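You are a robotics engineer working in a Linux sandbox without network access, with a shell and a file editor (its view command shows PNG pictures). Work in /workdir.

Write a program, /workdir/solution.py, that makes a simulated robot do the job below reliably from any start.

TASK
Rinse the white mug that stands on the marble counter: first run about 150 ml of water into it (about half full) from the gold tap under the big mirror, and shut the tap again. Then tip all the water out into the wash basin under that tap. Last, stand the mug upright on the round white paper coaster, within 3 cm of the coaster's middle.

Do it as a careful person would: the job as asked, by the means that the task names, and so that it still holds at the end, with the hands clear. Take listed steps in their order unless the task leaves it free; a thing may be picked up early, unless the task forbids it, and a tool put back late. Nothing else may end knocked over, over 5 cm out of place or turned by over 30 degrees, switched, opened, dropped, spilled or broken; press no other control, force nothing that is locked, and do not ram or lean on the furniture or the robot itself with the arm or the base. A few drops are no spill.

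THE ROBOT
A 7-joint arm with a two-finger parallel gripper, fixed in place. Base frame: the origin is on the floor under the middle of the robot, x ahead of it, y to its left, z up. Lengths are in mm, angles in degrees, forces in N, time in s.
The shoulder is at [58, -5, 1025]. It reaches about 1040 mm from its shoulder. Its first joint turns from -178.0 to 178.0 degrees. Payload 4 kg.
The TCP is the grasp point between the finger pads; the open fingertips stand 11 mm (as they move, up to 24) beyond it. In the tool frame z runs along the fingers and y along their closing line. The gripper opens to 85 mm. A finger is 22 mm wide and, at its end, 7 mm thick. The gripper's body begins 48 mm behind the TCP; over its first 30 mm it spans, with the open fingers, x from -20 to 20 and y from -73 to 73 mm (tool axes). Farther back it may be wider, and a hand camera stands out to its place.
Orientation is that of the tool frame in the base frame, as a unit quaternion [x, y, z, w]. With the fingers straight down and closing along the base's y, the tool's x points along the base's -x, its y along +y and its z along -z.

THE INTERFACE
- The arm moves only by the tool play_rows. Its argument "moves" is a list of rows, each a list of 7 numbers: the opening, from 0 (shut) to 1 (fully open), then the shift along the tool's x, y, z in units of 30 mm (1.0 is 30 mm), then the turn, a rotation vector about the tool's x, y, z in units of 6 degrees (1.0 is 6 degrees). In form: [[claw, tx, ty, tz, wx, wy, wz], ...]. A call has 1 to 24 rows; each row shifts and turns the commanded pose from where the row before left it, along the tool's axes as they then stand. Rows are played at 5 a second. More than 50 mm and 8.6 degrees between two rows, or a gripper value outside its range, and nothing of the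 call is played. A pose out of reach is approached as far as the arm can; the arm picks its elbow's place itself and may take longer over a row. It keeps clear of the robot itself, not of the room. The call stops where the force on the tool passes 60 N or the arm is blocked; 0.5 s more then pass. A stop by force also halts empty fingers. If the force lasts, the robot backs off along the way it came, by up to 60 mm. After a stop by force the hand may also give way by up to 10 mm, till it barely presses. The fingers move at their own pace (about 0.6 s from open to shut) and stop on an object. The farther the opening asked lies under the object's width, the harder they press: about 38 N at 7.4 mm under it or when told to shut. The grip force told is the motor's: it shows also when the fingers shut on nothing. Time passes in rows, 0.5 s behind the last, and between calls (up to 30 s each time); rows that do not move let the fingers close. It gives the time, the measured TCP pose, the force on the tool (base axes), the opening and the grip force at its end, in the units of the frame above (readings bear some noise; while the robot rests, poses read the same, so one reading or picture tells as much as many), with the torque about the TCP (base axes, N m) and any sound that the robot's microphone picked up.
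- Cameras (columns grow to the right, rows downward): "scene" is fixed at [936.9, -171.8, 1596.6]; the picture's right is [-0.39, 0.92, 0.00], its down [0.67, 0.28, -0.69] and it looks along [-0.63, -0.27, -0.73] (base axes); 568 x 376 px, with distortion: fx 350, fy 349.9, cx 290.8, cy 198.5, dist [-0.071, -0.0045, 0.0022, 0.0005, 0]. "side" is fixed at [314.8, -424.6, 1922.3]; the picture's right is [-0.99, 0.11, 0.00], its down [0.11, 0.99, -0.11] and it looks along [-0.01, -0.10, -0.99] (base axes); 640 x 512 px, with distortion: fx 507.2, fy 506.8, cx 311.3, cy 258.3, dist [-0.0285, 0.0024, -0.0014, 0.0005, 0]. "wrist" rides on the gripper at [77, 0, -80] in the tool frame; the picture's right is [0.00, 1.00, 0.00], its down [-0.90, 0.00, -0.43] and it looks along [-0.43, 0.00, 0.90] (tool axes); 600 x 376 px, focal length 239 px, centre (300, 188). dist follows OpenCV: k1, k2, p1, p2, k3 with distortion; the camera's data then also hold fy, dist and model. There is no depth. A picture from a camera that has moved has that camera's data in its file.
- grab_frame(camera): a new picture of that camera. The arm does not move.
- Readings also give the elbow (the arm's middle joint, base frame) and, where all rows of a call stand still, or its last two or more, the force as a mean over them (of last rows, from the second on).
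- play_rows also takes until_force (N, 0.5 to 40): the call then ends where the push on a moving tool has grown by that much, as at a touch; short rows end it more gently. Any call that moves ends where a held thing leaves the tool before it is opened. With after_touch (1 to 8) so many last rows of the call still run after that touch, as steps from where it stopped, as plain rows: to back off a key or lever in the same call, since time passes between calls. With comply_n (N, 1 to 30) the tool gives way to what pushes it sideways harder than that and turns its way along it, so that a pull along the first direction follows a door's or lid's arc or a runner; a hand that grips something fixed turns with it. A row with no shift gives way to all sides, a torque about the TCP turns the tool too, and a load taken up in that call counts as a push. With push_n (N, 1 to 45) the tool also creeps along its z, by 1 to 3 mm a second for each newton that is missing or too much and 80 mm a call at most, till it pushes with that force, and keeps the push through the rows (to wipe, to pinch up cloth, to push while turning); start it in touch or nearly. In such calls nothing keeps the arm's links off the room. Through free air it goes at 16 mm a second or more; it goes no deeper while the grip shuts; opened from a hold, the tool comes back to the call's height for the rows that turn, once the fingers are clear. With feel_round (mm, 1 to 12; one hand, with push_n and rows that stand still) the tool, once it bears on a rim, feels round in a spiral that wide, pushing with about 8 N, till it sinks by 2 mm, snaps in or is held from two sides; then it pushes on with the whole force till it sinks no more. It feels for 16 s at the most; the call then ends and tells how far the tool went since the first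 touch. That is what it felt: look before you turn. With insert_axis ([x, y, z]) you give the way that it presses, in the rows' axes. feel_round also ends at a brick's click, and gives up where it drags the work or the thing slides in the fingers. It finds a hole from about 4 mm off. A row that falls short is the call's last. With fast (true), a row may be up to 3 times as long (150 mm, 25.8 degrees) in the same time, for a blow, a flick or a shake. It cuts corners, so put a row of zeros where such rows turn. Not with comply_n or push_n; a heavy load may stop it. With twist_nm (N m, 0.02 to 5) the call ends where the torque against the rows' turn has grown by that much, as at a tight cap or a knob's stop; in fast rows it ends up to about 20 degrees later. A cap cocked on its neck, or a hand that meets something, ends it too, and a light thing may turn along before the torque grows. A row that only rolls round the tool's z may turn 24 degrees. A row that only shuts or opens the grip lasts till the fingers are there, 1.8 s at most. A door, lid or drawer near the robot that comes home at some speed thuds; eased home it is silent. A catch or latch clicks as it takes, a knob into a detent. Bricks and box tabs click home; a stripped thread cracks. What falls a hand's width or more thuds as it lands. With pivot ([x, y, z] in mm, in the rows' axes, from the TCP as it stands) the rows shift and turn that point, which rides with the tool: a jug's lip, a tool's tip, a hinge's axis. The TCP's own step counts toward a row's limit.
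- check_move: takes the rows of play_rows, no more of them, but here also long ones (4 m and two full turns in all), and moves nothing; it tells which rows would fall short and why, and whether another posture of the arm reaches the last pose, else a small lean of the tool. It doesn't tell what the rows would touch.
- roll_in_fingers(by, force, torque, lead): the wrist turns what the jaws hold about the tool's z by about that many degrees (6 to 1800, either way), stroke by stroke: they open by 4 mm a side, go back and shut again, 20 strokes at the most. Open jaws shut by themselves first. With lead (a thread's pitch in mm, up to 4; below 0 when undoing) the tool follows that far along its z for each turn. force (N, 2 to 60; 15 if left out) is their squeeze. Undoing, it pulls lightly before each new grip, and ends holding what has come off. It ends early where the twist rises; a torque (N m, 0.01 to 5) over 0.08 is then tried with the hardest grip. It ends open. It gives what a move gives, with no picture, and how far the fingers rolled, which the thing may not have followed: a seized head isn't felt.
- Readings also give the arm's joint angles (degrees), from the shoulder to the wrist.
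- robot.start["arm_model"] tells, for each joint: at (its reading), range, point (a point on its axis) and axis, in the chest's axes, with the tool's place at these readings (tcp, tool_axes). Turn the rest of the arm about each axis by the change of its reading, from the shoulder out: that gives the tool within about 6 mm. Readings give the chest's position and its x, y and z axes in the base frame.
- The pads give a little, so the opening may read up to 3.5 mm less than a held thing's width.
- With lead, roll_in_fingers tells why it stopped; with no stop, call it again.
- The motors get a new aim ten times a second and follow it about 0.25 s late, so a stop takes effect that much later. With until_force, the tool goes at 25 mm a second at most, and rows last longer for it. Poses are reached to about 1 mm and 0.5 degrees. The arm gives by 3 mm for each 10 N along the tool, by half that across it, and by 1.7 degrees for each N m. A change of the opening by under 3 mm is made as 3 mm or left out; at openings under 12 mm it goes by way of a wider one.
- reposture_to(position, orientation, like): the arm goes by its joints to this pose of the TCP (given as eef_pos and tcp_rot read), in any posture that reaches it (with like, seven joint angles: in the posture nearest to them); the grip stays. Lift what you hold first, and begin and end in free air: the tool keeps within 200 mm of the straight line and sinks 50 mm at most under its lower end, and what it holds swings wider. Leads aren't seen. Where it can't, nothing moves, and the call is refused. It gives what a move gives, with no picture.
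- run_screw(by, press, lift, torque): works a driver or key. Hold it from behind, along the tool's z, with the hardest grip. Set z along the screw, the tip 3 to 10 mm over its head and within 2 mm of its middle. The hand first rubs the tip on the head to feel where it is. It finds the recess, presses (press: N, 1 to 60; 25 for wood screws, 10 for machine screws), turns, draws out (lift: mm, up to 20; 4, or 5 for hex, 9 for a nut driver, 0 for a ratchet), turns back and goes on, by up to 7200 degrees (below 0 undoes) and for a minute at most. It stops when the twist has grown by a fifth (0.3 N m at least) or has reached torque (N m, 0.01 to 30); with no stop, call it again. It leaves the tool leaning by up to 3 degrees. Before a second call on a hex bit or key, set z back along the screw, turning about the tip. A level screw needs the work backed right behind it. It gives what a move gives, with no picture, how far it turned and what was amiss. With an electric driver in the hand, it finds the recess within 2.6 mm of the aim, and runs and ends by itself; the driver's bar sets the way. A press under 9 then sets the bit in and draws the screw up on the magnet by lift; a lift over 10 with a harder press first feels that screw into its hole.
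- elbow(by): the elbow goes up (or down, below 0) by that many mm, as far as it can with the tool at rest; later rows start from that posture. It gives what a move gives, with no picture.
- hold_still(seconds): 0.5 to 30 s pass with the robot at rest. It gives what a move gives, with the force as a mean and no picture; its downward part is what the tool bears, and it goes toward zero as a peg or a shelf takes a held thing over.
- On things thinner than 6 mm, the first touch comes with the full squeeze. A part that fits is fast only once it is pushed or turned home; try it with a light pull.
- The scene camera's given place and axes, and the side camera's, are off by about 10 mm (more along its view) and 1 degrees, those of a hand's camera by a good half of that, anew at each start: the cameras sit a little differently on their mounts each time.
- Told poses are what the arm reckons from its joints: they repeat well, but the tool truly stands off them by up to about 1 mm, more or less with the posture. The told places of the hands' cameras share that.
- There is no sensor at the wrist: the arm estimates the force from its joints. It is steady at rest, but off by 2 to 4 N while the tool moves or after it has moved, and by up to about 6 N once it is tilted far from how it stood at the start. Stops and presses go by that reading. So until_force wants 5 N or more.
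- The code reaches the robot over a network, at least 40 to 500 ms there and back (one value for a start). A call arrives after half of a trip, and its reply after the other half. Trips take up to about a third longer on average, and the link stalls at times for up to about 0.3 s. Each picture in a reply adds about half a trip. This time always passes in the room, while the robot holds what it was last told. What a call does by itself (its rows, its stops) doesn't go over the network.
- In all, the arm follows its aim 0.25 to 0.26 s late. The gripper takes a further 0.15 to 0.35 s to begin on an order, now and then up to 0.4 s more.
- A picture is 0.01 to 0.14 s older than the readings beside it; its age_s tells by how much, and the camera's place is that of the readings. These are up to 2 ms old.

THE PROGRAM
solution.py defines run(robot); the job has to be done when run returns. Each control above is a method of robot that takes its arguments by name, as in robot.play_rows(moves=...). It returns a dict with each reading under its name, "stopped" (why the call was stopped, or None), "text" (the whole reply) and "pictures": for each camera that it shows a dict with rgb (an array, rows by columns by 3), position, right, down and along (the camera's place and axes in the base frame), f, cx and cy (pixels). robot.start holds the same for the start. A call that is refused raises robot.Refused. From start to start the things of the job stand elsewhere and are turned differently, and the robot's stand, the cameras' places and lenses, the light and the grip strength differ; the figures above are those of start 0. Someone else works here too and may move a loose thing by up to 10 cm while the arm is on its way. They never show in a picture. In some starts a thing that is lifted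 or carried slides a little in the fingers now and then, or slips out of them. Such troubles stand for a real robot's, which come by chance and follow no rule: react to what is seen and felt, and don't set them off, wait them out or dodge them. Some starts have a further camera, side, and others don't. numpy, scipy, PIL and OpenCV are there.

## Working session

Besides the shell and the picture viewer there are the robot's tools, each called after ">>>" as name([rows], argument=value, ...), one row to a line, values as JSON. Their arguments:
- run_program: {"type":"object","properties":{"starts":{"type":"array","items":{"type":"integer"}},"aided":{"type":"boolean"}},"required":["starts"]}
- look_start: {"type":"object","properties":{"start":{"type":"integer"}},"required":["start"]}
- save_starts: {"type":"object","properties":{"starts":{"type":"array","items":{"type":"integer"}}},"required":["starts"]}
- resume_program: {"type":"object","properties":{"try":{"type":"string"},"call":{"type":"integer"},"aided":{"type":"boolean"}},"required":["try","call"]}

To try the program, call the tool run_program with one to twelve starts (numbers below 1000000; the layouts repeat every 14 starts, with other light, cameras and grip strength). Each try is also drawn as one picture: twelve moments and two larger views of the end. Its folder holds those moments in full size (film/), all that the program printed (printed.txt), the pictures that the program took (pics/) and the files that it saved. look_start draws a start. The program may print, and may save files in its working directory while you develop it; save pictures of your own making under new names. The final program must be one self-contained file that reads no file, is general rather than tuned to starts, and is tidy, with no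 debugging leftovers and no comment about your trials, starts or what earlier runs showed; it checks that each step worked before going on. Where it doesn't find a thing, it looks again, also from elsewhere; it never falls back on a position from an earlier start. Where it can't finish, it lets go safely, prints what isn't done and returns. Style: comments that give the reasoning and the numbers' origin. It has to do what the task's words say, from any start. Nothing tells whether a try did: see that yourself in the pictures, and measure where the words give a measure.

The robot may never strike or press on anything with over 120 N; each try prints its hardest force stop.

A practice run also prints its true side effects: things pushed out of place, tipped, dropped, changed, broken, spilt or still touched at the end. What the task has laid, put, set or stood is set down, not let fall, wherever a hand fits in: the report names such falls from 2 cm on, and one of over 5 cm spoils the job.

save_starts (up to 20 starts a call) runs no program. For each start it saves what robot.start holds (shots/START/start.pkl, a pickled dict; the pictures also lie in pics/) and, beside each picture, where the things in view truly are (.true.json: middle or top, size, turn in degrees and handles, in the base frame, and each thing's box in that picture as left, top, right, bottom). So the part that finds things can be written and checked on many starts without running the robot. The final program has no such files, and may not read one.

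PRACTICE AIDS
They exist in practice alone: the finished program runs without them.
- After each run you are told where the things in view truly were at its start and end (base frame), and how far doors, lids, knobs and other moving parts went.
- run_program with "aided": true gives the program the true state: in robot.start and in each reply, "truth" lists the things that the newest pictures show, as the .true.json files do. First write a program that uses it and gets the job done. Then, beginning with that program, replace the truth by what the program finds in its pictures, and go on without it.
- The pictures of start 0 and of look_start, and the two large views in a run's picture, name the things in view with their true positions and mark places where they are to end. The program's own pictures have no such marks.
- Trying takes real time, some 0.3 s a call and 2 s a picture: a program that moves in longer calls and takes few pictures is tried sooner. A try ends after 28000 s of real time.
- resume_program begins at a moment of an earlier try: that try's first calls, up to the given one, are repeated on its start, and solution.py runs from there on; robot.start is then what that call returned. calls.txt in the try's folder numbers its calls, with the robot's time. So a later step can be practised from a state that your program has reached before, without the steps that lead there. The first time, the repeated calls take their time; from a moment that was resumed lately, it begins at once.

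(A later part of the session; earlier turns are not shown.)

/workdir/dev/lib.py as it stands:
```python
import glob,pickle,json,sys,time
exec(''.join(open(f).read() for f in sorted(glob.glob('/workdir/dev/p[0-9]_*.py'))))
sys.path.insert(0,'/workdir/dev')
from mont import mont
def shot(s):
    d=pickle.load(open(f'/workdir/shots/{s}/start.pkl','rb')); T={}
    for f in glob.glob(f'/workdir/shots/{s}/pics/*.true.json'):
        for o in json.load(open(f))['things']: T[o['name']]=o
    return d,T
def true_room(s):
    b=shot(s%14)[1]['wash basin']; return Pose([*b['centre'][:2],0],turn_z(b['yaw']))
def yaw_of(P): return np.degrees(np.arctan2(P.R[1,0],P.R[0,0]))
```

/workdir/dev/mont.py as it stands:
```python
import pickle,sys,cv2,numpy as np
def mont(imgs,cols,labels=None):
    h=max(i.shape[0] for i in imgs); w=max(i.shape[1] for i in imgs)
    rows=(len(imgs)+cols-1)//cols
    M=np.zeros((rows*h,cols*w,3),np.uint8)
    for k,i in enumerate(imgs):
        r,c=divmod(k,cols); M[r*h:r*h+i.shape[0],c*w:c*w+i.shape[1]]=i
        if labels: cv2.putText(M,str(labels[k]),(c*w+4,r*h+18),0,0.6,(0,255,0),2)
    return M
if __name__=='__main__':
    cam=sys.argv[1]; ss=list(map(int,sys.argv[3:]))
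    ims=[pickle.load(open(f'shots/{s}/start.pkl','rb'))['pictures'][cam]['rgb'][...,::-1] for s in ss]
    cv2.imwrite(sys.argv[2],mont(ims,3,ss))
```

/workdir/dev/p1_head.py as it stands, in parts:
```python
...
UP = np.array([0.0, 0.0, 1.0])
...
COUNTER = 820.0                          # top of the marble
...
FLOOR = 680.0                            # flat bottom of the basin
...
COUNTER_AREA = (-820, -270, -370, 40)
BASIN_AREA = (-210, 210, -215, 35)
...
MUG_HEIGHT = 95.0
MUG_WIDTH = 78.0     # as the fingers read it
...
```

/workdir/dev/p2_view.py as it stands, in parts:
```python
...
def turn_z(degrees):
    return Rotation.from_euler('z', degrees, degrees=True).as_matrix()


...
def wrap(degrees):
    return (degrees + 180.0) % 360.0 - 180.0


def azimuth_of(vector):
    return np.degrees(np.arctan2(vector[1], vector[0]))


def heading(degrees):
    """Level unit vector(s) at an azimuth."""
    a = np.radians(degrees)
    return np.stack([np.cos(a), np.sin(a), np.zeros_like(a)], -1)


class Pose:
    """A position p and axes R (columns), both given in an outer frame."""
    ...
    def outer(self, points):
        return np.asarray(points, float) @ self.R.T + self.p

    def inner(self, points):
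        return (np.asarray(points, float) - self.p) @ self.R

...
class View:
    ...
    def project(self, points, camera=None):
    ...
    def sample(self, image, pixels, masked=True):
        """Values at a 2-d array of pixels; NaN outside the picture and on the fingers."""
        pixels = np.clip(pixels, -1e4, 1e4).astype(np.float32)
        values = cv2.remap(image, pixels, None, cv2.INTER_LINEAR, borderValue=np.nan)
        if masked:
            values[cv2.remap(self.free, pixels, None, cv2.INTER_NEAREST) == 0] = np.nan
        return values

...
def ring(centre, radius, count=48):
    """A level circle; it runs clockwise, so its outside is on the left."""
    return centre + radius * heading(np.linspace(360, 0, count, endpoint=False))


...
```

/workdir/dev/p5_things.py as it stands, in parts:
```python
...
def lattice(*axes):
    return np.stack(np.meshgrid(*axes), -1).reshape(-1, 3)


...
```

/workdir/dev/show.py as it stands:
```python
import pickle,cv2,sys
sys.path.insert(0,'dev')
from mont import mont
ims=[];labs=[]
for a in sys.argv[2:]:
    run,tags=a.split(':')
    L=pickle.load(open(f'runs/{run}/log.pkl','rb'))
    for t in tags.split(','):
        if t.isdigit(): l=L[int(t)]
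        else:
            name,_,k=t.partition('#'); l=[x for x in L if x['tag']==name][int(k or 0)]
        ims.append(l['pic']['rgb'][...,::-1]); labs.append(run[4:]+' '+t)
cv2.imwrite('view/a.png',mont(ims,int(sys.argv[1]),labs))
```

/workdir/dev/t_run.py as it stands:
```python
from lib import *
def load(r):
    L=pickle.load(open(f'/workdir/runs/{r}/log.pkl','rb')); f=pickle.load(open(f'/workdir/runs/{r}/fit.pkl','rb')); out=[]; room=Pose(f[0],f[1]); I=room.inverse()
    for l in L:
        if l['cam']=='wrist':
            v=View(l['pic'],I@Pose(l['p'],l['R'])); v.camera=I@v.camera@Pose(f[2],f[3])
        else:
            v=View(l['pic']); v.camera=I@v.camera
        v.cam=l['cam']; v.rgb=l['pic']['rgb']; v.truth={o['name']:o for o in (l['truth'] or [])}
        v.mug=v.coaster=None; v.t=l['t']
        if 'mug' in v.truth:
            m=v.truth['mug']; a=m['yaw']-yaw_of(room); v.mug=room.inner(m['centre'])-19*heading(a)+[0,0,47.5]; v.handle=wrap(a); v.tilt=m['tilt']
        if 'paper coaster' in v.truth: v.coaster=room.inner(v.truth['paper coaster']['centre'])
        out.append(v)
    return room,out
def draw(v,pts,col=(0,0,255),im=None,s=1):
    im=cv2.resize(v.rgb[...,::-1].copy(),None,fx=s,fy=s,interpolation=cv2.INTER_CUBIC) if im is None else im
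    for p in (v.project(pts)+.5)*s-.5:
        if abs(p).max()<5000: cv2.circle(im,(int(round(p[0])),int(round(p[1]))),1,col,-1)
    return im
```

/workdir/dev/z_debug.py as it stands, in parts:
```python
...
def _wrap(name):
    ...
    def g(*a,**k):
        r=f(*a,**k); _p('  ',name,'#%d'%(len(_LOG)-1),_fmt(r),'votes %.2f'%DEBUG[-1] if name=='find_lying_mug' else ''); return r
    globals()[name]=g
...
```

View /workdir/view/a.png

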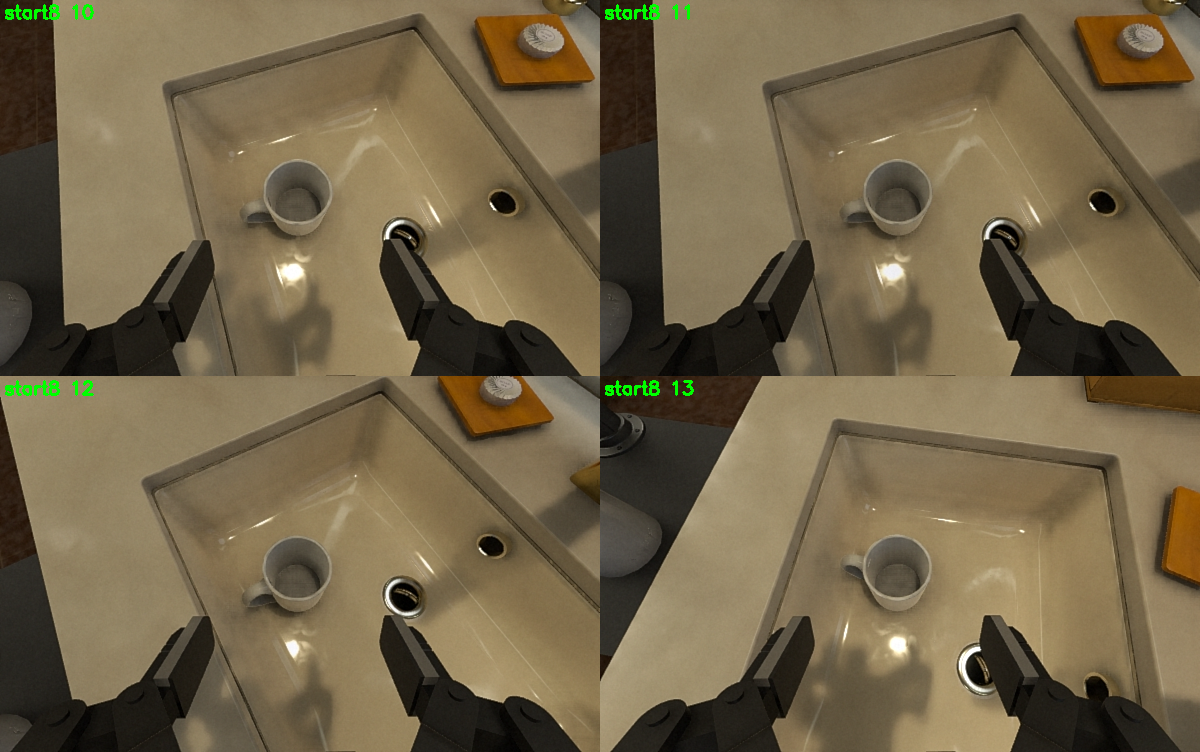

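```bash
cd /workdir && sed -n 262,312p dev/p7_job.py
```

```text
        self.carry(arm.pose.shifted(CARRY * UP), step=12)

    def close_on_mug(self, in_place):
        """Grip, if the mug is in place; draw back unless the fingers then read its width."""
        if in_place:
            self.arm.grip(0.0)
        if abs(self.arm.width - MUG_WIDTH) > 3.5:  # the pads give by up to that much
            self.let_go()
            raise Trouble('the mug did not come between the fingers')

    def let_go(self):
        self.arm.grip(1.0)
        self.arm.go(self.arm.pose.back(110), step=25)

    def carry(self, *poses, step=30, turn=6):
        """Move with the mug, gently enough for the water, and notice if it is lost."""
        try:
            self.arm.go(*poses, step=step, turn=turn)
        finally:
            self.check_held()

    def check_held(self):
        if self.arm.width < MUG_WIDTH - 20:
            self.rim = self.held = self.handle = None
            self.arm.grip(1.0)
            raise Trouble('the mug slipped out of the fingers')

    def holding(self, rim, azimuth=ALONG, dip=DIP):
        return hand_for(rim, azimuth, dip, self.held)

    def lower(self, hand):
        """Bring the hand down to about this pose, until the mug is felt to rest."""
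        self.carry(hand.shifted(12 * UP), step=20)
        # The force reading is only good for 5 N, so a light touch counts only at the right height.
        for force in (6, 6, 10):
            if self.arm.feel(hand.shifted(-8 * UP), force) < 11:
                break
        self.check_held()

    def set_down(self, rim, azimuth):
        """Stand the mug at a place and draw back. Returns a last view into it and the rim's place in that."""
        self.carry(self.holding(rim + CARRY * UP, azimuth))
        view = self.see_held()
        self.lower(self.holding(rim, azimuth))
        self.rim, seen = np.array([*self.arm.pose.outer(self.held)[:2], rim[2]]), view.tool.outer(self.held)
        self.held, self.handle = None, None if self.handle is None else self.handle + azimuth
        self.let_go()
        return view, seen

    def way_to(self, rim):
        """The hand's stops on the way to a place of the rim on the counter or in the
```

```bash
cd /workdir && python3 dev/show.py 2 014_start4:11,12,13,14,15,16 && cp view/a.png view/b.png && python3 dev/show.py 2 014_start0:9,10,11,12 && grep -n "TRUE #.*mug" runs/014_start0/trace.txt | head -20
```

```text
5:18.0    TRUE #0 mug [-362.  -196.   914.5] h0 tilt 0
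9:27.5    TRUE #1 mug [-364.5 -209.1  914.5] h0 tilt 0
11:30.6    TRUE #2 mug [-364.5 -209.1  914.5] h0 tilt 0
14:33.9    TRUE #3 mug [-364.5 -209.1  914.5] h0 tilt 0
27:44.8    TRUE #4 mug [-366.1 -205.9  914.5] h-0 tilt 0
31:46.8    TRUE #5 mug [-366.1 -205.9  914.5] h-0 tilt 0
34:48.5    TRUE #6 mug [-366.1 -205.9  914.5] h-0 tilt 0
37:52.5    TRUE #7 mug [-366.1 -205.9  914.5] h-0 tilt 0
47:62.8    TRUE #8 mug [ 94.2 -29.  820.5] h1 tilt 1
58:81.3    TRUE #9 mug [ 21.4   0.8 776.5] h8 tilt 24 centre [ 40.   3. 729.] handle [ 92.  11. 715.]
62:83.7    TRUE #10 mug [ 21.4   0.8 776.5] h8 tilt 24 centre [ 40.   3. 729.] handle [ 92.  11. 715.]
66:87.3    TRUE #11 mug [ 21.4   0.8 776.5] h8 tilt 24 centre [ 40.   3. 729.] handle [ 92.  11. 715.]
70:91.1    TRUE #12 mug [ 21.4   0.8 776.5] h8 tilt 24 centre [ 40.   3. 729.] handle [ 92.  11. 715.]
74:96.2    TRUE #13 mug [ 21.4   0.8 776.5] h8 tilt 24 centre [ 40.   3. 729.] handle [ 92.  11. 715.]
78:99.8    TRUE #14 mug [ 21.4   0.8 776.5] h8 tilt 24 centre [ 40.   3. 729.] handle [ 92.  11. 715.]
84:106.5    TRUE #15 mug [ 21.4   0.8 776.5] h8 tilt 24 centre [ 40.   3. 729.] handle [ 92.  11. 715.]
88:110.5    TRUE #16 mug [ 21.4   0.8 776.5] h8 tilt 24 centre [ 40.   3. 729.] handle [ 92.  11. 715.]
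92:115.6    TRUE #17 mug [ 21.4   0.8 776.5] h8 tilt 24 centre [ 40.   3. 729.] handle [ 92.  11. 715.]
96:119.2    TRUE #18 mug [ 21.4   0.8 776.5] h8 tilt 24 centre [ 40.   3. 729.] handle [ 92.  11. 715.]
100:127.2    TRUE #19 mug [ 21.4   0.8 776.5] h8 tilt 24 centre [ 40.   3. 729.] handle [ 92.  11. 715.]
```

View /workdir/view/b.png

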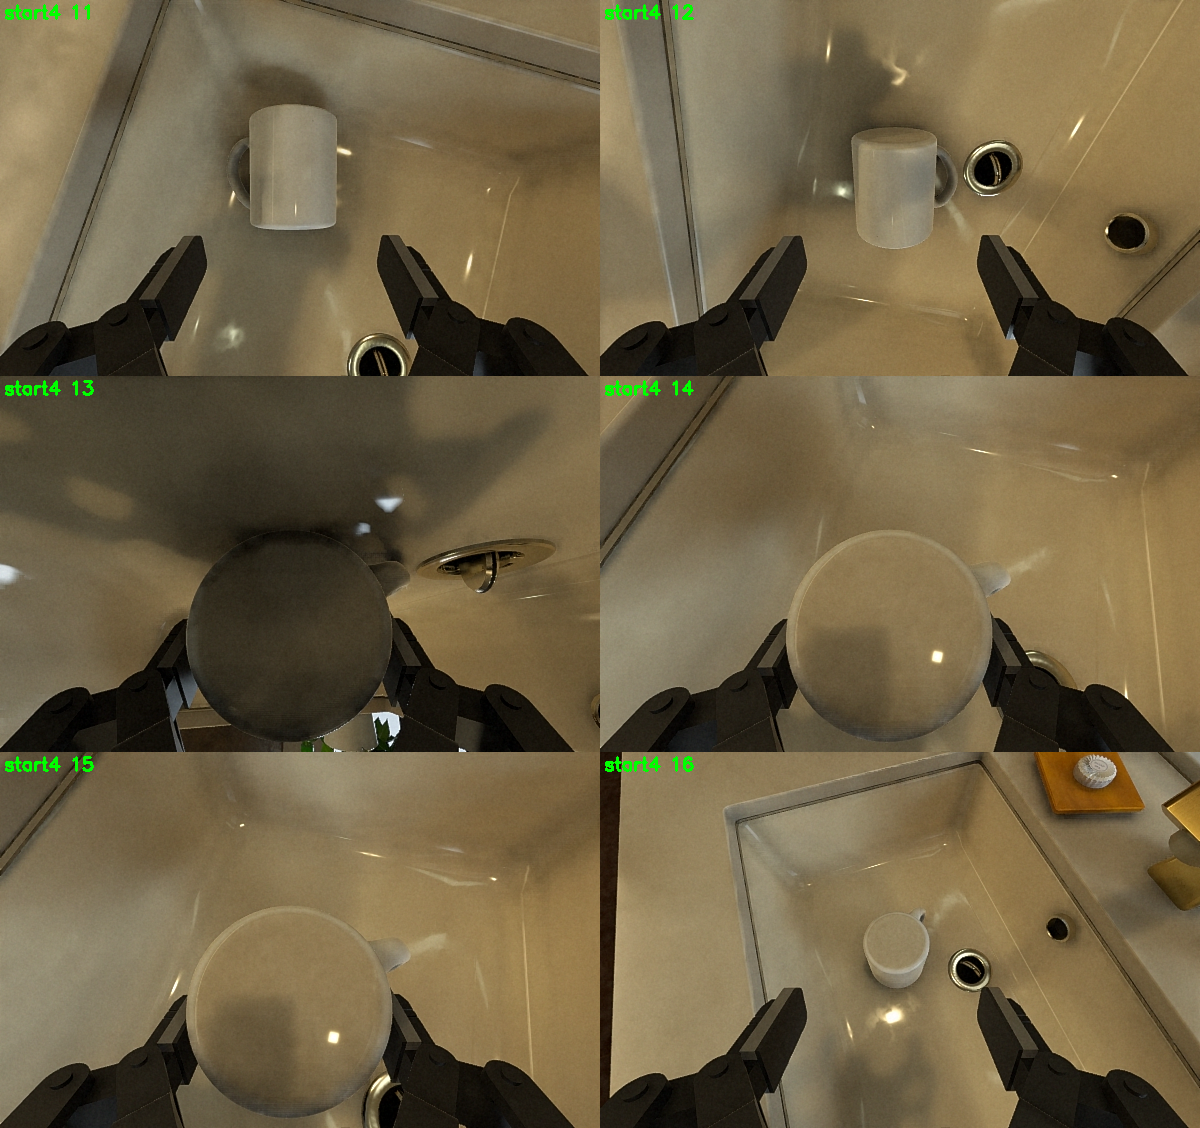

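View /workdir/view/a.png

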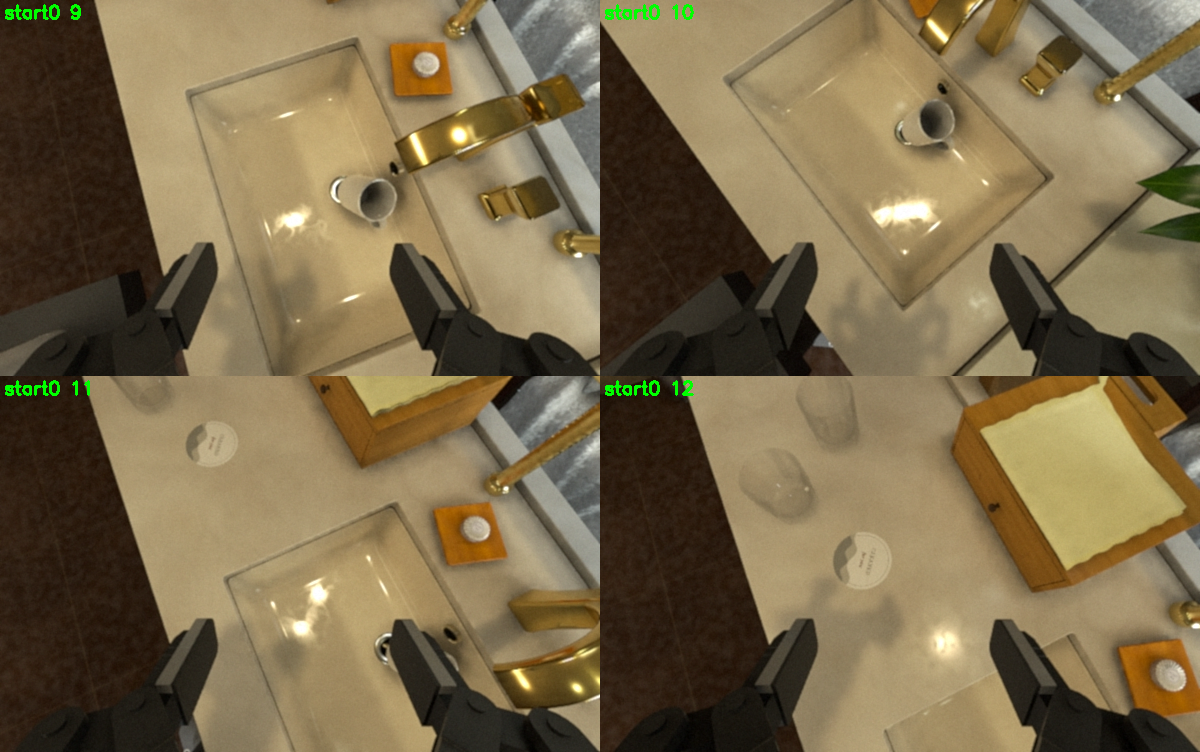

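```bash
cd /workdir && for r in runs/012_* runs/013_* runs/014_*; do python3 - $r <<'E'
import sys,re,numpy as np
Q=np.array([eval(m) for m in re.findall(r"q (\[[^\]]*\])",open(sys.argv[1]+'/trace.txt').read())])
print(sys.argv[1],'j2max',Q[:,1].max(),'j3',Q[:,2].min(),Q[:,2].max(),'j4',Q[:,3].min(),Q[:,3].max(),'|j6|min',abs(Q[:,5]).min(),'j7',Q[:,6].min(),Q[:,6].max())
E
done; sed -n 22,60p runs/014_start0/trace.txt | cut -c1-170
```

```text
runs/012_start0 j2max 69 j3 -79 26 j4 65 118 |j6|min 9 j7 -163 113
runs/012_start12 j2max 51 j3 -81 19 j4 74 126 |j6|min 11 j7 -114 128
runs/013_start1 j2max 74 j3 -43 36 j4 60 126 |j6|min 2 j7 -163 175
runs/013_start10 j2max 69 j3 -43 32 j4 61 121 |j6|min 2 j7 -163 132
runs/013_start11 j2max 80 j3 -48 36 j4 46 114 |j6|min 1 j7 -160 133
runs/013_start13 j2max 78 j3 -47 36 j4 46 114 |j6|min 5 j7 -160 134
runs/013_start2 j2max 80 j3 -51 40 j4 18 117 |j6|min 1 j7 -166 138
runs/013_start3 j2max 83 j3 -57 56 j4 32 125 |j6|min 1 j7 -157 132
runs/013_start4 j2max 80 j3 -45 29 j4 9 106 |j6|min 6 j7 -166 145
runs/013_start5 j2max 79 j3 -41 26 j4 41 104 |j6|min 11 j7 -169 140
runs/013_start6 j2max 80 j3 -44 28 j4 41 107 |j6|min 3 j7 -169 139
runs/013_start7 j2max 70 j3 -71 57 j4 55 125 |j6|min 1 j7 -133 168
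runs/013_start8 j2max 70 j3 -112 31 j4 68 139 |j6|min 5 j7 -158 102
runs/013_start9 j2max 77 j3 -37 29 j4 12 111 |j6|min 14 j7 -167 144
runs/014_start0 j2max 107 j3 -108 21 j4 65 115 |j6|min 8 j7 -144 96
runs/014_start4 j2max 74 j3 -43 65 j4 27 108 |j6|min 9 j7 -175 116
runs/014_start8 j2max 49 j3 -8 31 j4 68 127 |j6|min 36 j7 -155 101
33.9 > search_mug 
33.9 > take 
33.9 > inspect 
43.5 repos 0 [-281.9 -237.8 1100.2] az160 F [0.1, 2.0, -2.1] w 85.1 0.1 q [-57, 10, 3, 103, 133, -39, -110]  
44.8 play_ 3 [-281.3 -237.5 1055.5] az160 F [0.18, 1.82, -1.9] w 85.1 0.1 q [-58, 12, 2, 108, 126, -34, -101]  
44.8    TRUE #4 mug [-366.1 -205.9  914.5] h-0 tilt 0
44.8    find_mug #4 [-364.9 -205.4  915. ] 
44.8    find_handle #4 0.000 
46.8 play_ 4 [-288.8 -233.2  968.6] az160 F [-0.03, 1.45, -2.75] w 85.1 0.0 q [-76, 23, -23, 115, 110, -18, -79]  
46.8    TRUE #5 mug [-366.1 -205.9  914.5] h-0 tilt 0
46.8    find_mug #5 [-365.  -205.2  915. ] 
48.5 play_ 3 [-315.4 -223.7  940.2] az160 F [0.07, 0.75, -2.14] w 85.1 0.0 q [-76, 30, -28, 112, 102, -12, -70]  
48.5    TRUE #6 mug [-366.1 -205.9  914.5] h-0 tilt 0
48.5    find_mug #6 [-364.9 -205.3  915. ] 
52.5 play_ 7 [-363.  -206.   891.2] az160 F [0.0, 0.9, -1.4] w 85.1 0.1 q [-70, 40, -26, 107, 75, -8, -42]  
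52.5    TRUE #7 mug [-366.1 -205.9  914.5] h-0 tilt 0
52.5    find_held_rim #7 [-364.5 -205.9  915.4] 
54.6 play_ 1 [-362.8 -206.1  891.6] az160 F [0.19, 1.44, -1.04] w 78.4 37.6 q [-70, 39, -26, 107, 74, -8, -42]  
56.4 play_ 5 [-362.7 -205.4  916.5] az160 F [0.08, 3.12, -5.03] w 78.4 37.7 q [-83, 44, -49, 105, 79, 8, -40]  
56.4    held-nominal (f,s,u) [-0.8 -0.1 -0.6] w 78.4
56.4 > take 
56.4    held-nominal (f,s,u) [-0.8 -0.1 -0.6] w 78.4
61.9 play_ 24 [ 97.7 -30.  798.2] az160 F [0.0, 1.0, -5.0] w 78.1 35.8 q [-143, 89, -85, 82, 54, 54, 54]  
62.8 play_ 1 [ 97.4 -29.8 798.4] az160 F [0.04, 1.07, -5.12] w 78.1 36.5 q [-143, 89, -85, 82, 54, 54, 54]  
62.8 > see_held 
62.8    TRUE #8 mug [ 94.2 -29.  820.5] h1 tilt 1
62.8    find_held_rim #8 [ 95.8 -29.5 821.9] 
62.8    held-nominal (f,s,u) [-1.5  0.3 -0.5] w 78.1
65.0 play_ 6 [ 88.9 -26.6 799.9] az160 F [-1.62, 2.72, -5.41] w 78.1 36.1 q [-148, 107, -94, 79, 46, 54, 72]  
66.7 play_ 5 [ 14.9   1.  799.9] az160 F [0.6, 1.79, -6.42] w 78.1 35.9 q [-141, 107, -94, 79, 49, 46, 67]  
68.0 play_ 1 [ 15.3   0.9 800.7] az160 F [0.01, 1.81, -3.43] w 85.1 0.0 q [-141, 107, -94, 79, 49, 46, 67]  
70.8 hold_ 0 [ 15.3   0.7 800.1] az160 F [-0.05, 1.76, -0.98] w 85.1 0.1 q [-141, 107, -94, 79, 49, 46, 67]  
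70.8 > search_mug 
72.5 play_ 5 [  15.5 -111.1  800.4] az160 F [-0.16, 2.93, -2.17] w 85.1 0.2 q [-154, 105, -85, 102, 53, 36, 60]  
75.0 play_ 9 [  14.9 -110.5 1100.3] az160 F [-0.33, 1.87, -2.44] w 85.1 0.0 q [-152, 77, -108, 97, 36, 48, 41]  
81.3 repos 0 [  60.  -149.8 1100.2] az160 F [1.7, 1.3, -0.7] w 85.1 0.0 q [-106, 17, 1, 87, -36, 77, 95]  
81.3    TRUE #9 mug [ 21.4   0.8 776.5] h8 tilt 24 centre [ 40.   3. 729.] handle [ 92.  11. 715.]
81.3    find_mug #9 None 
81.3    find_lying_mug #9 None votes 0.33
```

```bash
cd /workdir && grep -E "^[0-9.]+ (play_|repos|> )" runs/012_start0/trace.txt | sed -E 's/F \[[^]]*\]//' | cut -c1-130 | head -90
```

```text
0.0 > find_room 
8.9 play_ 1 [ 408.  -210.6 1190.4] az180  w 85.1 0.0 q [-17, 14, 21, 65, -5, 102, -144]  
15.8 repos 0 [-2.0000e-01 -2.0030e+02  1.1504e+03] az90  w 85.1 0.0 q [-61, -4, 5, 99, 14, 58, -29]  
25.2 repos 0 [-130.  -169.7 1100.1] az155  w 85.1 0.0 q [-81, 11, -1, 96, -38, 55, 72]  
28.3 repos 0 [-380.4 -169.9 1099.3] az155  w 85.1 0.1 q [-50, 26, 0, 75, -21, 46, 35]  
31.5 repos 0 [ 130.3  -60.  1079.9] az90  w 85.1 0.0 q [-92, 10, 1, 102, -5, 27, 7]  
31.5 > fill 
31.5 > turn_knob 20 1.00
34.0 repos 0 [ 129.2  -59.9 1080. ] az90  w 85.1 0.2 q [-93, 10, 0, 103, -6, 27, 8]  
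36.2 play_ 7 [111.1 143.1 917.1] az90  w 68.0 0.1 q [-89, 45, 2, 76, -6, 18, 6]  
38.7 play_ 5 [111.  172.4 883.6] az90  w 68.0 0.1 q [-89, 51, 2, 71, -7, 18, 6]  
40.1 play_ 1 [110.8 172.1 883.3] az91  w 50.9 37.4 q [-89, 51, 2, 71, -7, 18, 6]  
42.6 play_ 7 [111.4 172.3 883.3] az110  w 50.9 37.6 q [-106, 56, -21, 66, -3, 25, 32]  
44.0 play_ 1 [111.4 172.3 883.2] az110  w 68.5 0.0 q [-106, 56, -21, 65, -3, 25, 32]  
45.6 play_ 4 [144.2  81.3 998.1] az110  w 68.5 0.2 q [-117, 38, -28, 79, -4, 30, 33]  
47.3 play_ 5 [119.8 -70.2 980. ] az140  w 85.1 0.0 q [-157, 53, -69, 103, -6, 27, 76]  
48.9 > take 
50.1 play_ 1 [ 119.3 -110.3  980.1] az140  w 85.1 0.0 q [-163, 52, -72, 110, -7, 25, 77]  
51.4 play_ 3 [ 119.2 -110.  1100.4] az140  w 85.1 0.1 q [-167, 40, -79, 99, -11, 41, 70]  
62.2 repos 0 [-281.9 -237.5 1099.8] az160  w 85.1 0.0 q [-54, 10, 7, 103, 133, -40, -110]  
63.1 play_ 1 [-281.9 -237.5 1056.5] az160  w 85.1 0.0 q [-58, 12, 2, 108, 126, -34, -100]  
64.7 play_ 2 [-288.9 -232.6  969.3] az160  w 85.1 0.2 q [-74, 23, -20, 115, 109, -19, -78]  
66.0 play_ 1 [-315.  -223.   940.5] az160  w 85.1 0.0 q [-74, 29, -24, 112, 101, -14, -70]  
70.0 play_ 7 [-362.5 -206.1  890.5] az160  w 85.1 0.2 q [-68, 39, -24, 107, 78, -9, -46]  
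71.2 play_ 1 [-362.3 -205.9  891.1] az160  w 85.1 0.0 q [-68, 39, -24, 107, 78, -9, -46]  
73.1 play_ 5 [-288.6 -232.5  969.2] az160  w 85.1 0.0 q [-73, 23, -18, 115, 108, -20, -77]  
73.1 > fill 
73.1 > take 
74.2 play_ 2 [-282.1 -235.9 1055.4] az160  w 85.1 0.1 q [-58, 13, 2, 108, 125, -34, -100]  
75.8 play_ 2 [-290.  -233.6  969.2] az160  w 85.1 0.0 q [-73, 23, -19, 115, 108, -20, -77]  
77.2 play_ 1 [-316.2 -223.5  939.7] az160  w 85.1 0.0 q [-72, 29, -22, 112, 100, -15, -69]  
81.1 play_ 8 [-362.8 -206.1  891. ] az160  w 85.1 0.0 q [-68, 39, -23, 107, 78, -10, -46]  
82.4 play_ 1 [-362.6 -206.1  891.1] az160  w 85.1 0.1 q [-68, 39, -23, 107, 78, -10, -46]  
84.3 play_ 5 [-288.8 -232.9  968.8] az160  w 85.1 0.0 q [-75, 23, -21, 115, 108, -19, -77]  
84.3 > fill 
84.3 > take 
85.6 play_ 2 [-282.4 -235.2 1056.5] az160  w 85.1 0.1 q [-58, 13, 1, 108, 126, -34, -101]  
87.2 play_ 2 [-289.5 -233.9  969.2] az160  w 85.1 0.2 q [-74, 23, -21, 115, 108, -19, -77]  
88.6 play_ 1 [-316.  -224.2  940.5] az160  w 85.1 0.1 q [-74, 29, -24, 113, 99, -13, -68]  
92.5 play_ 7 [-362.  -206.4  891. ] az160  w 85.1 0.0 q [-67, 39, -22, 107, 76, -10, -45]  
94.5 play_ 1 [-361.8 -206.4  891.4] az160  w 78.4 37.7 q [-67, 38, -22, 108, 76, -10, -44]  
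95.9 play_ 3 [-361.4 -206.1  916.3] az160  w 78.4 37.6 q [-69, 36, -24, 106, 97, -9, -66]  
101.2 play_ 23 [ 98.5 -29.3 797.9] az160  w 77.1 33.4 q [-112, 57, -3, 83, 126, -56, -52]  
101.2 > see_held 
101.2 > catch_water [ 95.6 -28.8 822. ] 150.00
103.1 play_ 4 [ 90.4 -26.3 800. ] az160  w 77.1 33.4 q [-123, 69, -12, 79, 117, -67, -37]  
104.4 play_ 3 [ 1.730e+01 -4.000e-01  7.994e+02] az160  w 77.1 33.6 q [-117, 69, -15, 80, 112, -61, -37]  
114.9 play_ 7 [ 98.7 -30.2 799. ] az160  w 77.1 34.3 q [-112, 56, -2, 83, 125, -57, -50]  
114.9 > take 
117.4 play_ 8 [ 98.8 -29.6 799.5] az160  w 77.1 34.6 q [-112, 56, -3, 83, 126, -56, -52]  
117.4 > see_held 
117.4 > park 
120.5 play_ 10 [ -51.2 -121.1  783.1] az160  w 77.1 34.2 q [-107, 51, -16, 109, 105, -33, -33]  
120.5 > see_held 
120.5 > set_down [ -55. -120.  775.] 160.00
121.8 play_ 1 [ -50.6 -120.6  768.3] az160  w 77.1 34.3 q [-107, 53, -16, 109, 104, -32, -30]  
123.4 play_ 2 [ -51.1 -120.2  757.6] az160  w 77.1 34.5 q [-107, 55, -16, 109, 102, -32, -28] stopped in row 2: the force on the t
124.7 play_ 1 [ -51.1 -120.6  757.9] az160  w 85.1 0.0 q [-107, 55, -16, 109, 102, -32, -28]  
126.4 play_ 5 [  22.3 -148.9  836.2] az160  w 85.1 0.0 q [-113, 42, -9, 112, 115, -44, -38]  
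126.4 > turn_knob -5 0.60
128.5 play_ 6 [  22.7 -151.5 1100.3] az160  w 85.1 0.0 q [-109, 16, -3, 94, 134, -73, -78]  
129.3 play_ 1 [  22.8 -148.7 1099.9] az160  w 85.1 0.0 q [-109, 17, -3, 93, 134, -73, -78]  
139.1 repos 0 [ 129.9  -59.9 1079.8] az110  w 85.1 0.0 q [-102, 13, 2, 99, -36, 38, 56]  
141.3 play_ 7 [121.2 144.8 917.7] az110  w 68.5 0.1 q [-97, 48, 1, 72, -39, 30, 56]  
143.8 play_ 5 [111.6 172.2 883. ] az110  w 68.5 0.1 q [-96, 54, 1, 66, -38, 29, 55]  
145.1 play_ 1 [111.6 171.8 883.7] az110  w 50.9 37.9 q [-96, 53, 1, 66, -38, 29, 55]  
147.7 play_ 9 [110.6 172.5 883.2] az91  w 50.9 37.7 q [-82, 52, 18, 71, -39, 22, 31] stopped in row 9: the torque grew by the amou
149.2 play_ 1 [111.  171.3 883.4] az91  w 68.5 0.0 q [-82, 52, 18, 71, -40, 21, 31]  
150.7 play_ 4 [111.9  74.  997.8] az91  w 68.5 0.1 q [-77, 32, 22, 87, -34, 25, 30]  
153.3 play_ 7 [119.2 -71.  981.3] az140  w 85.1 0.0 q [-146, 40, -44, 103, -46, 37, 109]  
154.8 > search_coaster 
156.0 play_ 1 [ 118.6 -110.7  982.9] az140  w 85.1 0.1 q [-152, 37, -47, 110, -48, 36, 113]  
157.4 play_ 3 [ 117.4 -109.8 1101.7] az140  w 85.1 0.0 q [-152, 24, -45, 99, -45, 54, 97]  
161.6 repos 0 [-130.  -169.7 1099.9] az155  w 85.1 0.1 q [-80, 11, 0, 97, -38, 55, 73]  
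161.6 > tip_out 
161.6 > take 
173.0 repos 0 [  28.  -149.9 1099.8] az160  w 85.1 0.0 q [-104, 17, 4, 93, 132, -75, -76]  
174.7 play_ 5 [  28.  -149.8  915.7] az160  w 85.1 0.0 q [-106, 32, 2, 110, 120, -56, -49]  
176.2 play_ 2 [  22.1 -145.9  829. ] az161  w 85.1 0.2 q [-108, 43, -2, 111, 112, -48, -35]  
177.6 play_ 1 [  -4.7 -137.4  800.2] az161  w 85.1 0.1 q [-105, 47, -4, 111, 107, -44, -32]  
181.5 play_ 7 [ -52.3 -120.7  751.6] az161  w 85.1 0.0 q [-102, 55, -8, 108, 98, -37, -26]  
183.6 play_ 1 [ -51.9 -120.8  751.6] az161  w 77.1 37.9 q [-102, 55, -8, 108, 99, -37, -26]  
184.9 play_ 3 [ -52.1 -120.5  776.8] az161  w 77.1 37.8 q [-101, 51, -7, 109, 101, -39, -30]  
186.2 play_ 2 [ -57.2 -130.5  826.7] az160  w 77.1 37.7 q [-100, 44, -6, 112, 104, -40, -37]  
186.2 > see_held 
189.0 play_ 9 [ -56.9 -130.2  826.9] az160  w 77.1 37.5 q [-97, 44, -1, 112, 100, -45, -93]  
194.5 play_ 24 [ -56.8 -130.1  826.9] az160  w 77.1 37.8 q [-108, 58, -5, 112, 91, -65, -156]  
195.8 play_ 3 [ -57.1 -130.8  827.2] az160  w 77.1 36.6 q [-110, 60, -6, 112, 91, -67, -163]  
204.2 play_ 22 [ -56.9 -130.2  827.3] az160  w 77.1 36.7 q [-100, 44, -6, 112, 104, -40, -38]  
204.2 > see_held 
```

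```bash
cd /workdir && cat > dev/t_pose.py <<'E'
from t_run import *
def unit(v): return v/(np.linalg.norm(v,axis=-1,keepdims=True)+1e-9)
def outline(eye, middles, axes, grown):
    radius, half = MUG_WIDTH / 2 + grown, MUG_HEIGHT / 2 + grown
    along = ((eye - middles) * axes).sum(1, keepdims=True)
    toward = eye - middles - along * axes
    grazing = np.arccos(np.minimum(radius / np.linalg.norm(toward, axis=1, keepdims=True), 1))
    spread = np.linspace(-0.85, 0.85, 8)
    angles, lengths, weights = [], [], []
    sine=np.linalg.norm(np.cross(unit(eye-middles),axes),axis=1,keepdims=True)
    for end in (-1, 1):
        face = end * along > half
        angles += [np.where(face, np.pi + spread * (np.pi - grazing), spread * grazing), end * grazing + 0 * spread]
        lengths += [end * half + 0 * spread, spread * half]
        weights += [np.where(face,np.pi-grazing,grazing)*(1.57-0.57*sine)/1.57*2*radius+0*spread, 2*half*sine*np.sin(grazing)+0*spread]
    angles, lengths, toward, weights = np.hstack(angles)[..., None], np.concatenate(lengths)[:, None], unit(toward), np.hstack(weights)
    return (middles[:, None] + lengths * axes[:, None]
            + radius * (np.cos(angles) * toward[:, None] + np.sin(angles) * np.cross(axes, toward)[:, None])), weights/weights.sum(1,keepdims=True)
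def votes_of(view,middles,axes,slack):
    out=[]
    for i in range(0,len(middles),20000):
        m,a=middles[i:i+20000],axes[i:i+20000]
        (pi,w),(po,_)=outline(view.camera.p,m,a,-slack),outline(view.camera.p,m,a,slack)
        pi,po=view.project(pi),view.project(po)
        grey=(view.sample(view.warmth,po)-view.sample(view.warmth,pi))/(0.08+slack/100)
        edge=np.abs(view.sample(view.light,po)-view.sample(view.light,pi))/0.15
        v=(1-EDGE)*np.clip(grey,-0.5,1)+EDGE*np.minimum(edge,1)
        out.append((np.nan_to_num(v)*w).sum(1))
    return np.concatenate(out)
EDGE=0.3
def height(axes): return np.abs(axes[:,2])*MUG_HEIGHT/2+np.hypot(axes[:,0],axes[:,1])*MUG_WIDTH/2
def find_body(views,area,ground):
    rng=np.random.default_rng(0)
    spots=lattice(np.arange(area[0],area[1],9.0),np.arange(area[2],area[3],9.0),[ground])
    ways=[heading(a)*np.sin(t)+UP*np.cos(t) for t,n in zip(np.radians([0,25,60,90]),(1,7,12,20)) for a in np.arange(0,360 if t<1.5 else 180,360/n)]
    found=[]
    for way in ways:
        axes=np.tile(way,(len(spots),1)); middles=spots+height(axes)[:,None]*UP
        votes=sum(votes_of(v,middles,axes,8) for v in views)
        k=np.argsort(-votes)[:3]; found.append(np.hstack([middles[k],axes[k]]))
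    x=np.vstack(found)
    for slack,keep in ((6,40),(5,30),(4,20),(3,12),(2.5,8),(2,6),(2,4),(2,2),(2,1)):
        x=np.repeat(x,3000//len(x),0)
        x=x+rng.normal(size=x.shape)*np.repeat([slack*0.7,slack/45],3)*rng.uniform(0,1,(len(x),1))
        x[:,3:]=unit(x[:,3:]); lowest=x[:,2]-height(x[:,3:])-ground
        votes=sum(votes_of(v,x[:,:3],x[:,3:],slack) for v in views)/len(views)-0.01*np.maximum(np.abs(lowest-4)-5,0)
        k=np.argsort(-votes)[:keep]; x=x[k]
    return x[0,:3],x[0,3:],votes[k[0]]
def report(room,V,ids,area,ground=FLOOR,ims=None):
    t=time.time(); m,a,s=find_body([V[i] for i in ids],area,ground); tr=V[ids[0]].truth.get('mug')
    txt=''
    if tr:
        c,h=room.inner(tr['centre']),room.inner(tr['handles'][0]); x=unit(h-c); txt='true tilt %d err %s dot %.2f'%(tr['tilt'],(m-(c-19*x)).round(1),a@x)
    print(ids,m.round(1),'tilt %.0f az %.0f'%(np.degrees(np.arccos(abs(a[2]))),azimuth_of(a*np.sign(a[2]))),'votes %.2f'%s,txt,'%.1fs'%(time.time()-t))
    return m,a,s
if __name__=='__main__':
    room,V=load('014_start4')
    for ids in ([9,10],[9],[10],[11],[12],[16],[17,18],[19,20]): report(room,V,ids,BASIN_AREA)
    room,V=load('014_start0')
    for ids in ([9,10],[9],[10],[1]): report(room,V,ids,BASIN_AREA)
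    report(room,V,[11,12],COUNTER_AREA,COUNTER)
    report(room,V,[1,2],COUNTER_AREA,COUNTER)
    report(room,V,[0,3],BASIN_AREA)
    room,V=load('014_start8')
    for ids in ([9],[10,13]): report(room,V,ids,BASIN_AREA)
E
cd dev && python3 t_pose.py; grep -E "TRUE #.*mug|find_lying|repos" ../runs/014_start4/trace.txt | cut -c1-150 | sed -n 14,50p
```

```text
[9, 10] [-167.9 -157.7  721.4] tilt 89 az 16 votes 0.89 true tilt 89 err [-4.8 -1.6  2.1] dot -0.15 1.7s
[9] [-168.6 -157.7  718.8] tilt 90 az -164 votes 0.91 true tilt 89 err [-5.5 -1.6 -0.5] dot -0.14 0.8s
[10] [-167.8 -157.5  721.9] tilt 88 az 16 votes 0.87 true tilt 89 err [-4.7 -1.4  2.6] dot -0.15 0.9s
[11] [-165.9 -158.4  722.9] tilt 89 az -163 votes 0.90 true tilt 89 err [-2.8 -2.3  3.6] dot -0.15 1.0s
[12] [  24.9 -133.8  738.3] tilt 22 az -174 votes 0.87 true tilt 89 err [ 3.1 -4.3 19. ] dot -0.41 0.9s
[16] [ -62.3 -120.   737.3] tilt 23 az 2 votes 0.87 true tilt 180 err [-10.7  -0.5   6.5] dot -0.37 0.6s
[17, 18] [ -53.1 -118.4  728.5] tilt 3 az 21 votes 0.83 true tilt 180 err [-1.6  1.  -2.4] dot -0.17 1.2s
[19, 20] [ -53.  -117.3  727.6] tilt 2 az -84 votes 0.90 true tilt 180 err [-1.4  2.1 -3.2] dot -0.17 1.4s
[9, 10] [ 33.3  21.5 738.5] tilt 24 az -75 votes 0.67 true tilt 24 err [11.3 20.8  4.6] dot -0.19 1.8s
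[9] [ 36.5  18.8 744.3] tilt 24 az -87 votes 0.73 true tilt 24 err [14.4 18.1 10.5] dot -0.28 0.5s
[10] [ 30.6  20.4 738.6] tilt 26 az -57 votes 0.80 true tilt 24 err [ 8.5 19.7  4.7] dot -0.06 0.9s
[1] [-164.5 -158.5  747.9] tilt 37 az -70 votes 0.42 true tilt 0 err [ 201.4   47.4 -116.3] dot 0.32 0.9s
[11, 12] [-486.7 -177.9  872.7] tilt 10 az -8 votes 0.38 true tilt 24 err [-508.7 -178.6  138.8] dot -0.09 3.1s
[1, 2] [-364.  -207.   873.8] tilt 3 az 91 votes 0.75 true tilt 0 err [ 1.9 -1.1  9.6] dot 0.15 3.2s
[0, 3] [159.   -1.  739.3] tilt 15 az 177 votes 0.28 true tilt 0 err [ 524.9  204.8 -124.9] dot -0.12 1.9s
[9] [-109.5 -150.8  744.2] tilt 21 az -4 votes 0.91 true tilt 0 err [-11.    2.1  20. ] dot 0.15 0.9s
[10, 13] [-110.6 -147.8  736.2] tilt 21 az -17 votes 0.94 true tilt 0 err [-12.1   5.2  12. ] dot 0.22 1.9s
63.2    TRUE #8 mug [ -61.  -131.3  850.5] h-0 tilt 0
81.1 repos 0 [  60.  -150.  1100.3] az160 F [-0.1, 1.5, -1.3] w 85.2 0.0 q [-88, 22, 6, 80, 142, -72, -96]  
81.1    TRUE #9 mug [-166.3 -154.8  758.5] h-74 tilt 89 centre [-161. -173.  711.] handle [-155. -222.  687.]
81.1    find_lying_mug #9 [-168.9 -157.8  719. ] az16 votes 0.74
84.2 repos 0 [ 170.2 -189.8 1100.5] az140 F [-1.0, 0.5, -2.1] w 85.2 0.1 q [-101, 11, 4, 95, 143, -64, -101]  
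84.2    TRUE #10 mug [-166.3 -154.8  758.5] h-74 tilt 89 centre [-161. -173.  711.] handle [-155. -222.  687.]
99.6 repos 0 [  40.4  -96.9 1099.5] az-164 F [-0.6, 0.3, -1.2] w 85.2 0.1 q [-89, 48, -4, 30, -27, 107, 96]  
102.5    TRUE #11 mug [-166.3 -154.8  758.5] h-74 tilt 89 centre [-161. -173.  711.] handle [-155. -222.  687.]
102.5    find_lying_mug #11 [-166.8 -158.5  719. ] az16 votes 0.86
144.6 repos 0 [   6.5 -133.1 1099.8] az-165 F [1.2, 0.1, -1.0] w 85.2 0.2 q [-68, 40, 3, 39, -2, 101, 86]  
147.1    TRUE #12 mug [  24.9 -130.8  758.5] h105 tilt 89 centre [  20. -112.  711.] handle [ 15. -63. 687.]
147.1    find_lying_mug #12 [  26.3 -127.1  719. ] az14 votes 0.54
156.5    TRUE #13 mug [  24.9 -129.8  758.5] h105 tilt 89 centre [  20. -111.  711.] handle [ 15. -63. 687.]
162.6    TRUE #14 mug [ -18.5 -139.7  801.5] h131 tilt 179 centre [ -31. -125.  754.] handle [-66. -85. 747.]
165.0    TRUE #15 mug [ -54.5 -120.6  801.5] h131 tilt 179 centre [ -67. -106.  754.] handle [-102.  -65.  746.]
189.7 repos 0 [  28.6 -149.4 1099.6] az160 F [-0.4, 0.9, -1.8] w 85.2 0.0 q [-92, 21, 1, 87, 131, -66, -88]  
192.1    TRUE #16 mug [ -51.5 -119.7  775.5] h131 tilt 180 centre [ -64. -105.  728.] handle [-99. -65. 720.]
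196.8 repos 0 [  60.2 -149.7 1100.1] az160 F [0.3, 0.3, -1.6] w 85.2 0.0 q [-89, 22, 5, 80, 143, -71, -97]  
196.8    TRUE #17 mug [ -51.5 -119.7  775.5] h131 tilt 180 centre [ -64. -105.  728.] handle [-99. -65. 720.]
196.8    find_lying_mug #17 None votes 0.34
199.7 repos 0 [ 170.6 -190.6 1099.5] az140 F [-1.1, 0.2, -3.0] w 85.2 0.1 q [-102, 11, 4, 95, 143, -64, -101]  
199.7    TRUE #18 mug [ -51.5 -119.7  775.5] h131 tilt 180 centre [ -64. -105.  728.] handle [-99. -65. 720.]
199.7    find_lying_mug #18 [ -63.9 -115.2  719. ] az154 votes 0.48
213.0 repos 0 [  27.5 -158.9 1099.5] az154 F [-0.6, 1.0, -1.6] w 85.2 0.1 q [-77, 25, 0, 66, -12, 80, 53]  
215.7    TRUE #19 mug [ -51.5 -119.7  775.5] h131 tilt 180 centre [ -64. -105.  728.] handle [-99. -65. 720.]
215.7    find_lying_mug #19 [ -56.9 -114.6  719. ] az0 votes 0.42
228.6 repos 0 [  59.5 -150.5 1100.5] az160 F [0.0, 1.5, -1.9] w 85.2 0.1 q [-92, 22, 1, 80, -36, 71, 82]  
228.6    TRUE #20 mug [ -52.5 -119.7  775.5] h131 tilt 180 centre [ -65. -105.  728.] handle [-100.  -64.  720.]
228.6    find_lying_mug #20 None votes 0.37
231.3 repos 0 [ 170.3 -189.9 1100. ] az140 F [-0.5, 0.5, -2.7] w 85.2 0.0 q [-102, 11, 3, 95, -36, 63, 79]  
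231.3    TRUE #21 mug [ -52.5 -119.7  775.5] h131 tilt 180 centre [ -65. -105.  728.] handle [-100.  -64.  720.]
231.3    find_lying_mug #21 [ -66.9 -114.9  719. ] az156 votes 0.47
235.4 repos 0 [  25.2 -156.4 1100. ] az156 F [0.3, 1.2, -1.7] w 85.2 0.1 q [-77, 26, 1, 65, -12, 80, 55]  
238.2    TRUE #22 mug [ -52.5 -119.7  775.5] h131 tilt 180 centre [ -65. -105.  728.] handle [-100.  -64.  720.]
238.2    find_lying_mug #22 None votes 0.42
```

```bash
cd /workdir && cat >> dev/t_run.py <<'E'
def true_mug(room,tr):
    """Rim frame of the mug from a truth record."""
    c,h=room.inner(tr['centre']),room.inner(tr['handles'][0]); yaw=tr['yaw']-yaw_of(room); best=None
    for r0 in (0,60,120,180,-60,-120):
        def RR(x): return Rotation.from_euler('ZYX',x,degrees=True).as_matrix()
        def res(x):
            R=RR(x); return np.r_[R@[53.5,0,7.7]-(h-c),np.degrees(np.arccos(np.clip(R[2,2],-1,1)))-tr['tilt'],wrap(x[0]-yaw)*1.5]
        f=least_squares(res,[yaw,1,r0+1.])
        if best is None or f.cost<best.cost: best=f
    R=RR(best.x); return Pose(c+R@[-19,0,47.5],R)
E
cat > dev/t_h.py <<'E'
from t_run import *
room,V=load('014_start8'); m=V[4].truth['mug']; print(m, turn_z(-m['yaw'])@(np.array(m['handles'][0])-m['centre']))
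t=np.radians(np.linspace(0,180,25)); H=np.column_stack([42+31*np.sin(t)**0.8,0*t,-41+27*np.cos(t)])
ims=[]
for r,i in (('014_start4',11),('014_start4',12),('014_start8',10),('014_start0',10),('014_start8',3),('014_start4',16)):
    room,V=load(r); v=V[i]; M=true_mug(room,v.truth['mug']); print(r,i,M.p.round(),M.R[:,2].round(2))
    im=draw(v,M.outer(H),s=4); draw(v,M.outer(np.vstack([ring(np.zeros(3),40,40),ring(-95*UP,39,40)])),(0,255,0),im,4)
    c=(v.project(M.outer([10,0,-47]))*4).astype(int); im=cv2.copyMakeBorder(im,300,300,300,300,cv2.BORDER_CONSTANT)
    h=290 if i in(11,12) else 190
    ims.append(cv2.resize(im[c[1]+300-h:c[1]+300+h,c[0]+300-h:c[0]+300+h],(460,460),interpolation=cv2.INTER_AREA))
cv2.imwrite('../view/a.png',mont(ims,3,['']*6))
E
cd dev && python3 t_h.py
```

```text
{'name': 'mug', 'centre': [531.0, 231.0, 867.0], 'size': [116.0, 78.0, 95.0], 'yaw': -90.0, 'tilt': 0, 'foot_top_z': [820.0, 915.0], 'handles': [[531.0, 177.0, 875.0]]} [ 5.40000000e+01 -1.19904087e-14  8.00000000e+00]
014_start4 11 [-211. -170.  720.] [-0.96 -0.28  0.02]
014_start4 12 [  70. -116.  720.] [0.96 0.26 0.02]
014_start8 10 [ -99. -153.  774.] [-0.  0.  1.]
014_start0 10 [ 41.   9. 780.] [0.37 0.16 0.91]
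014_start8 3 [-330.  -44.  914.] [-0. -0.  1.]Traceback (most recent call last):
  File "/workdir/dev/t_h.py", line 10, in <module>
    ims.append(cv2.resize(im[c[1]+300-h:c[1]+300+h,c[0]+300-h:c[0]+300+h],(460,460),interpolation=cv2.INTER_AREA))
               ~~~~~~~~~~^^^^^^^^^^^^^^^^^^^^^^^^^^^^^^^^^^^^^^^^^^^^^^^^^^^^^^^^^^^^^^^^^^^^^^^^^^^^^^^^^^^^^^^^
cv2.error: OpenCV(4.12.0) /io/opencv/modules/imgproc/src/resize.cpp:4208: error: (-215:Assertion failed) !ssize.empty() in function 'resize'
```

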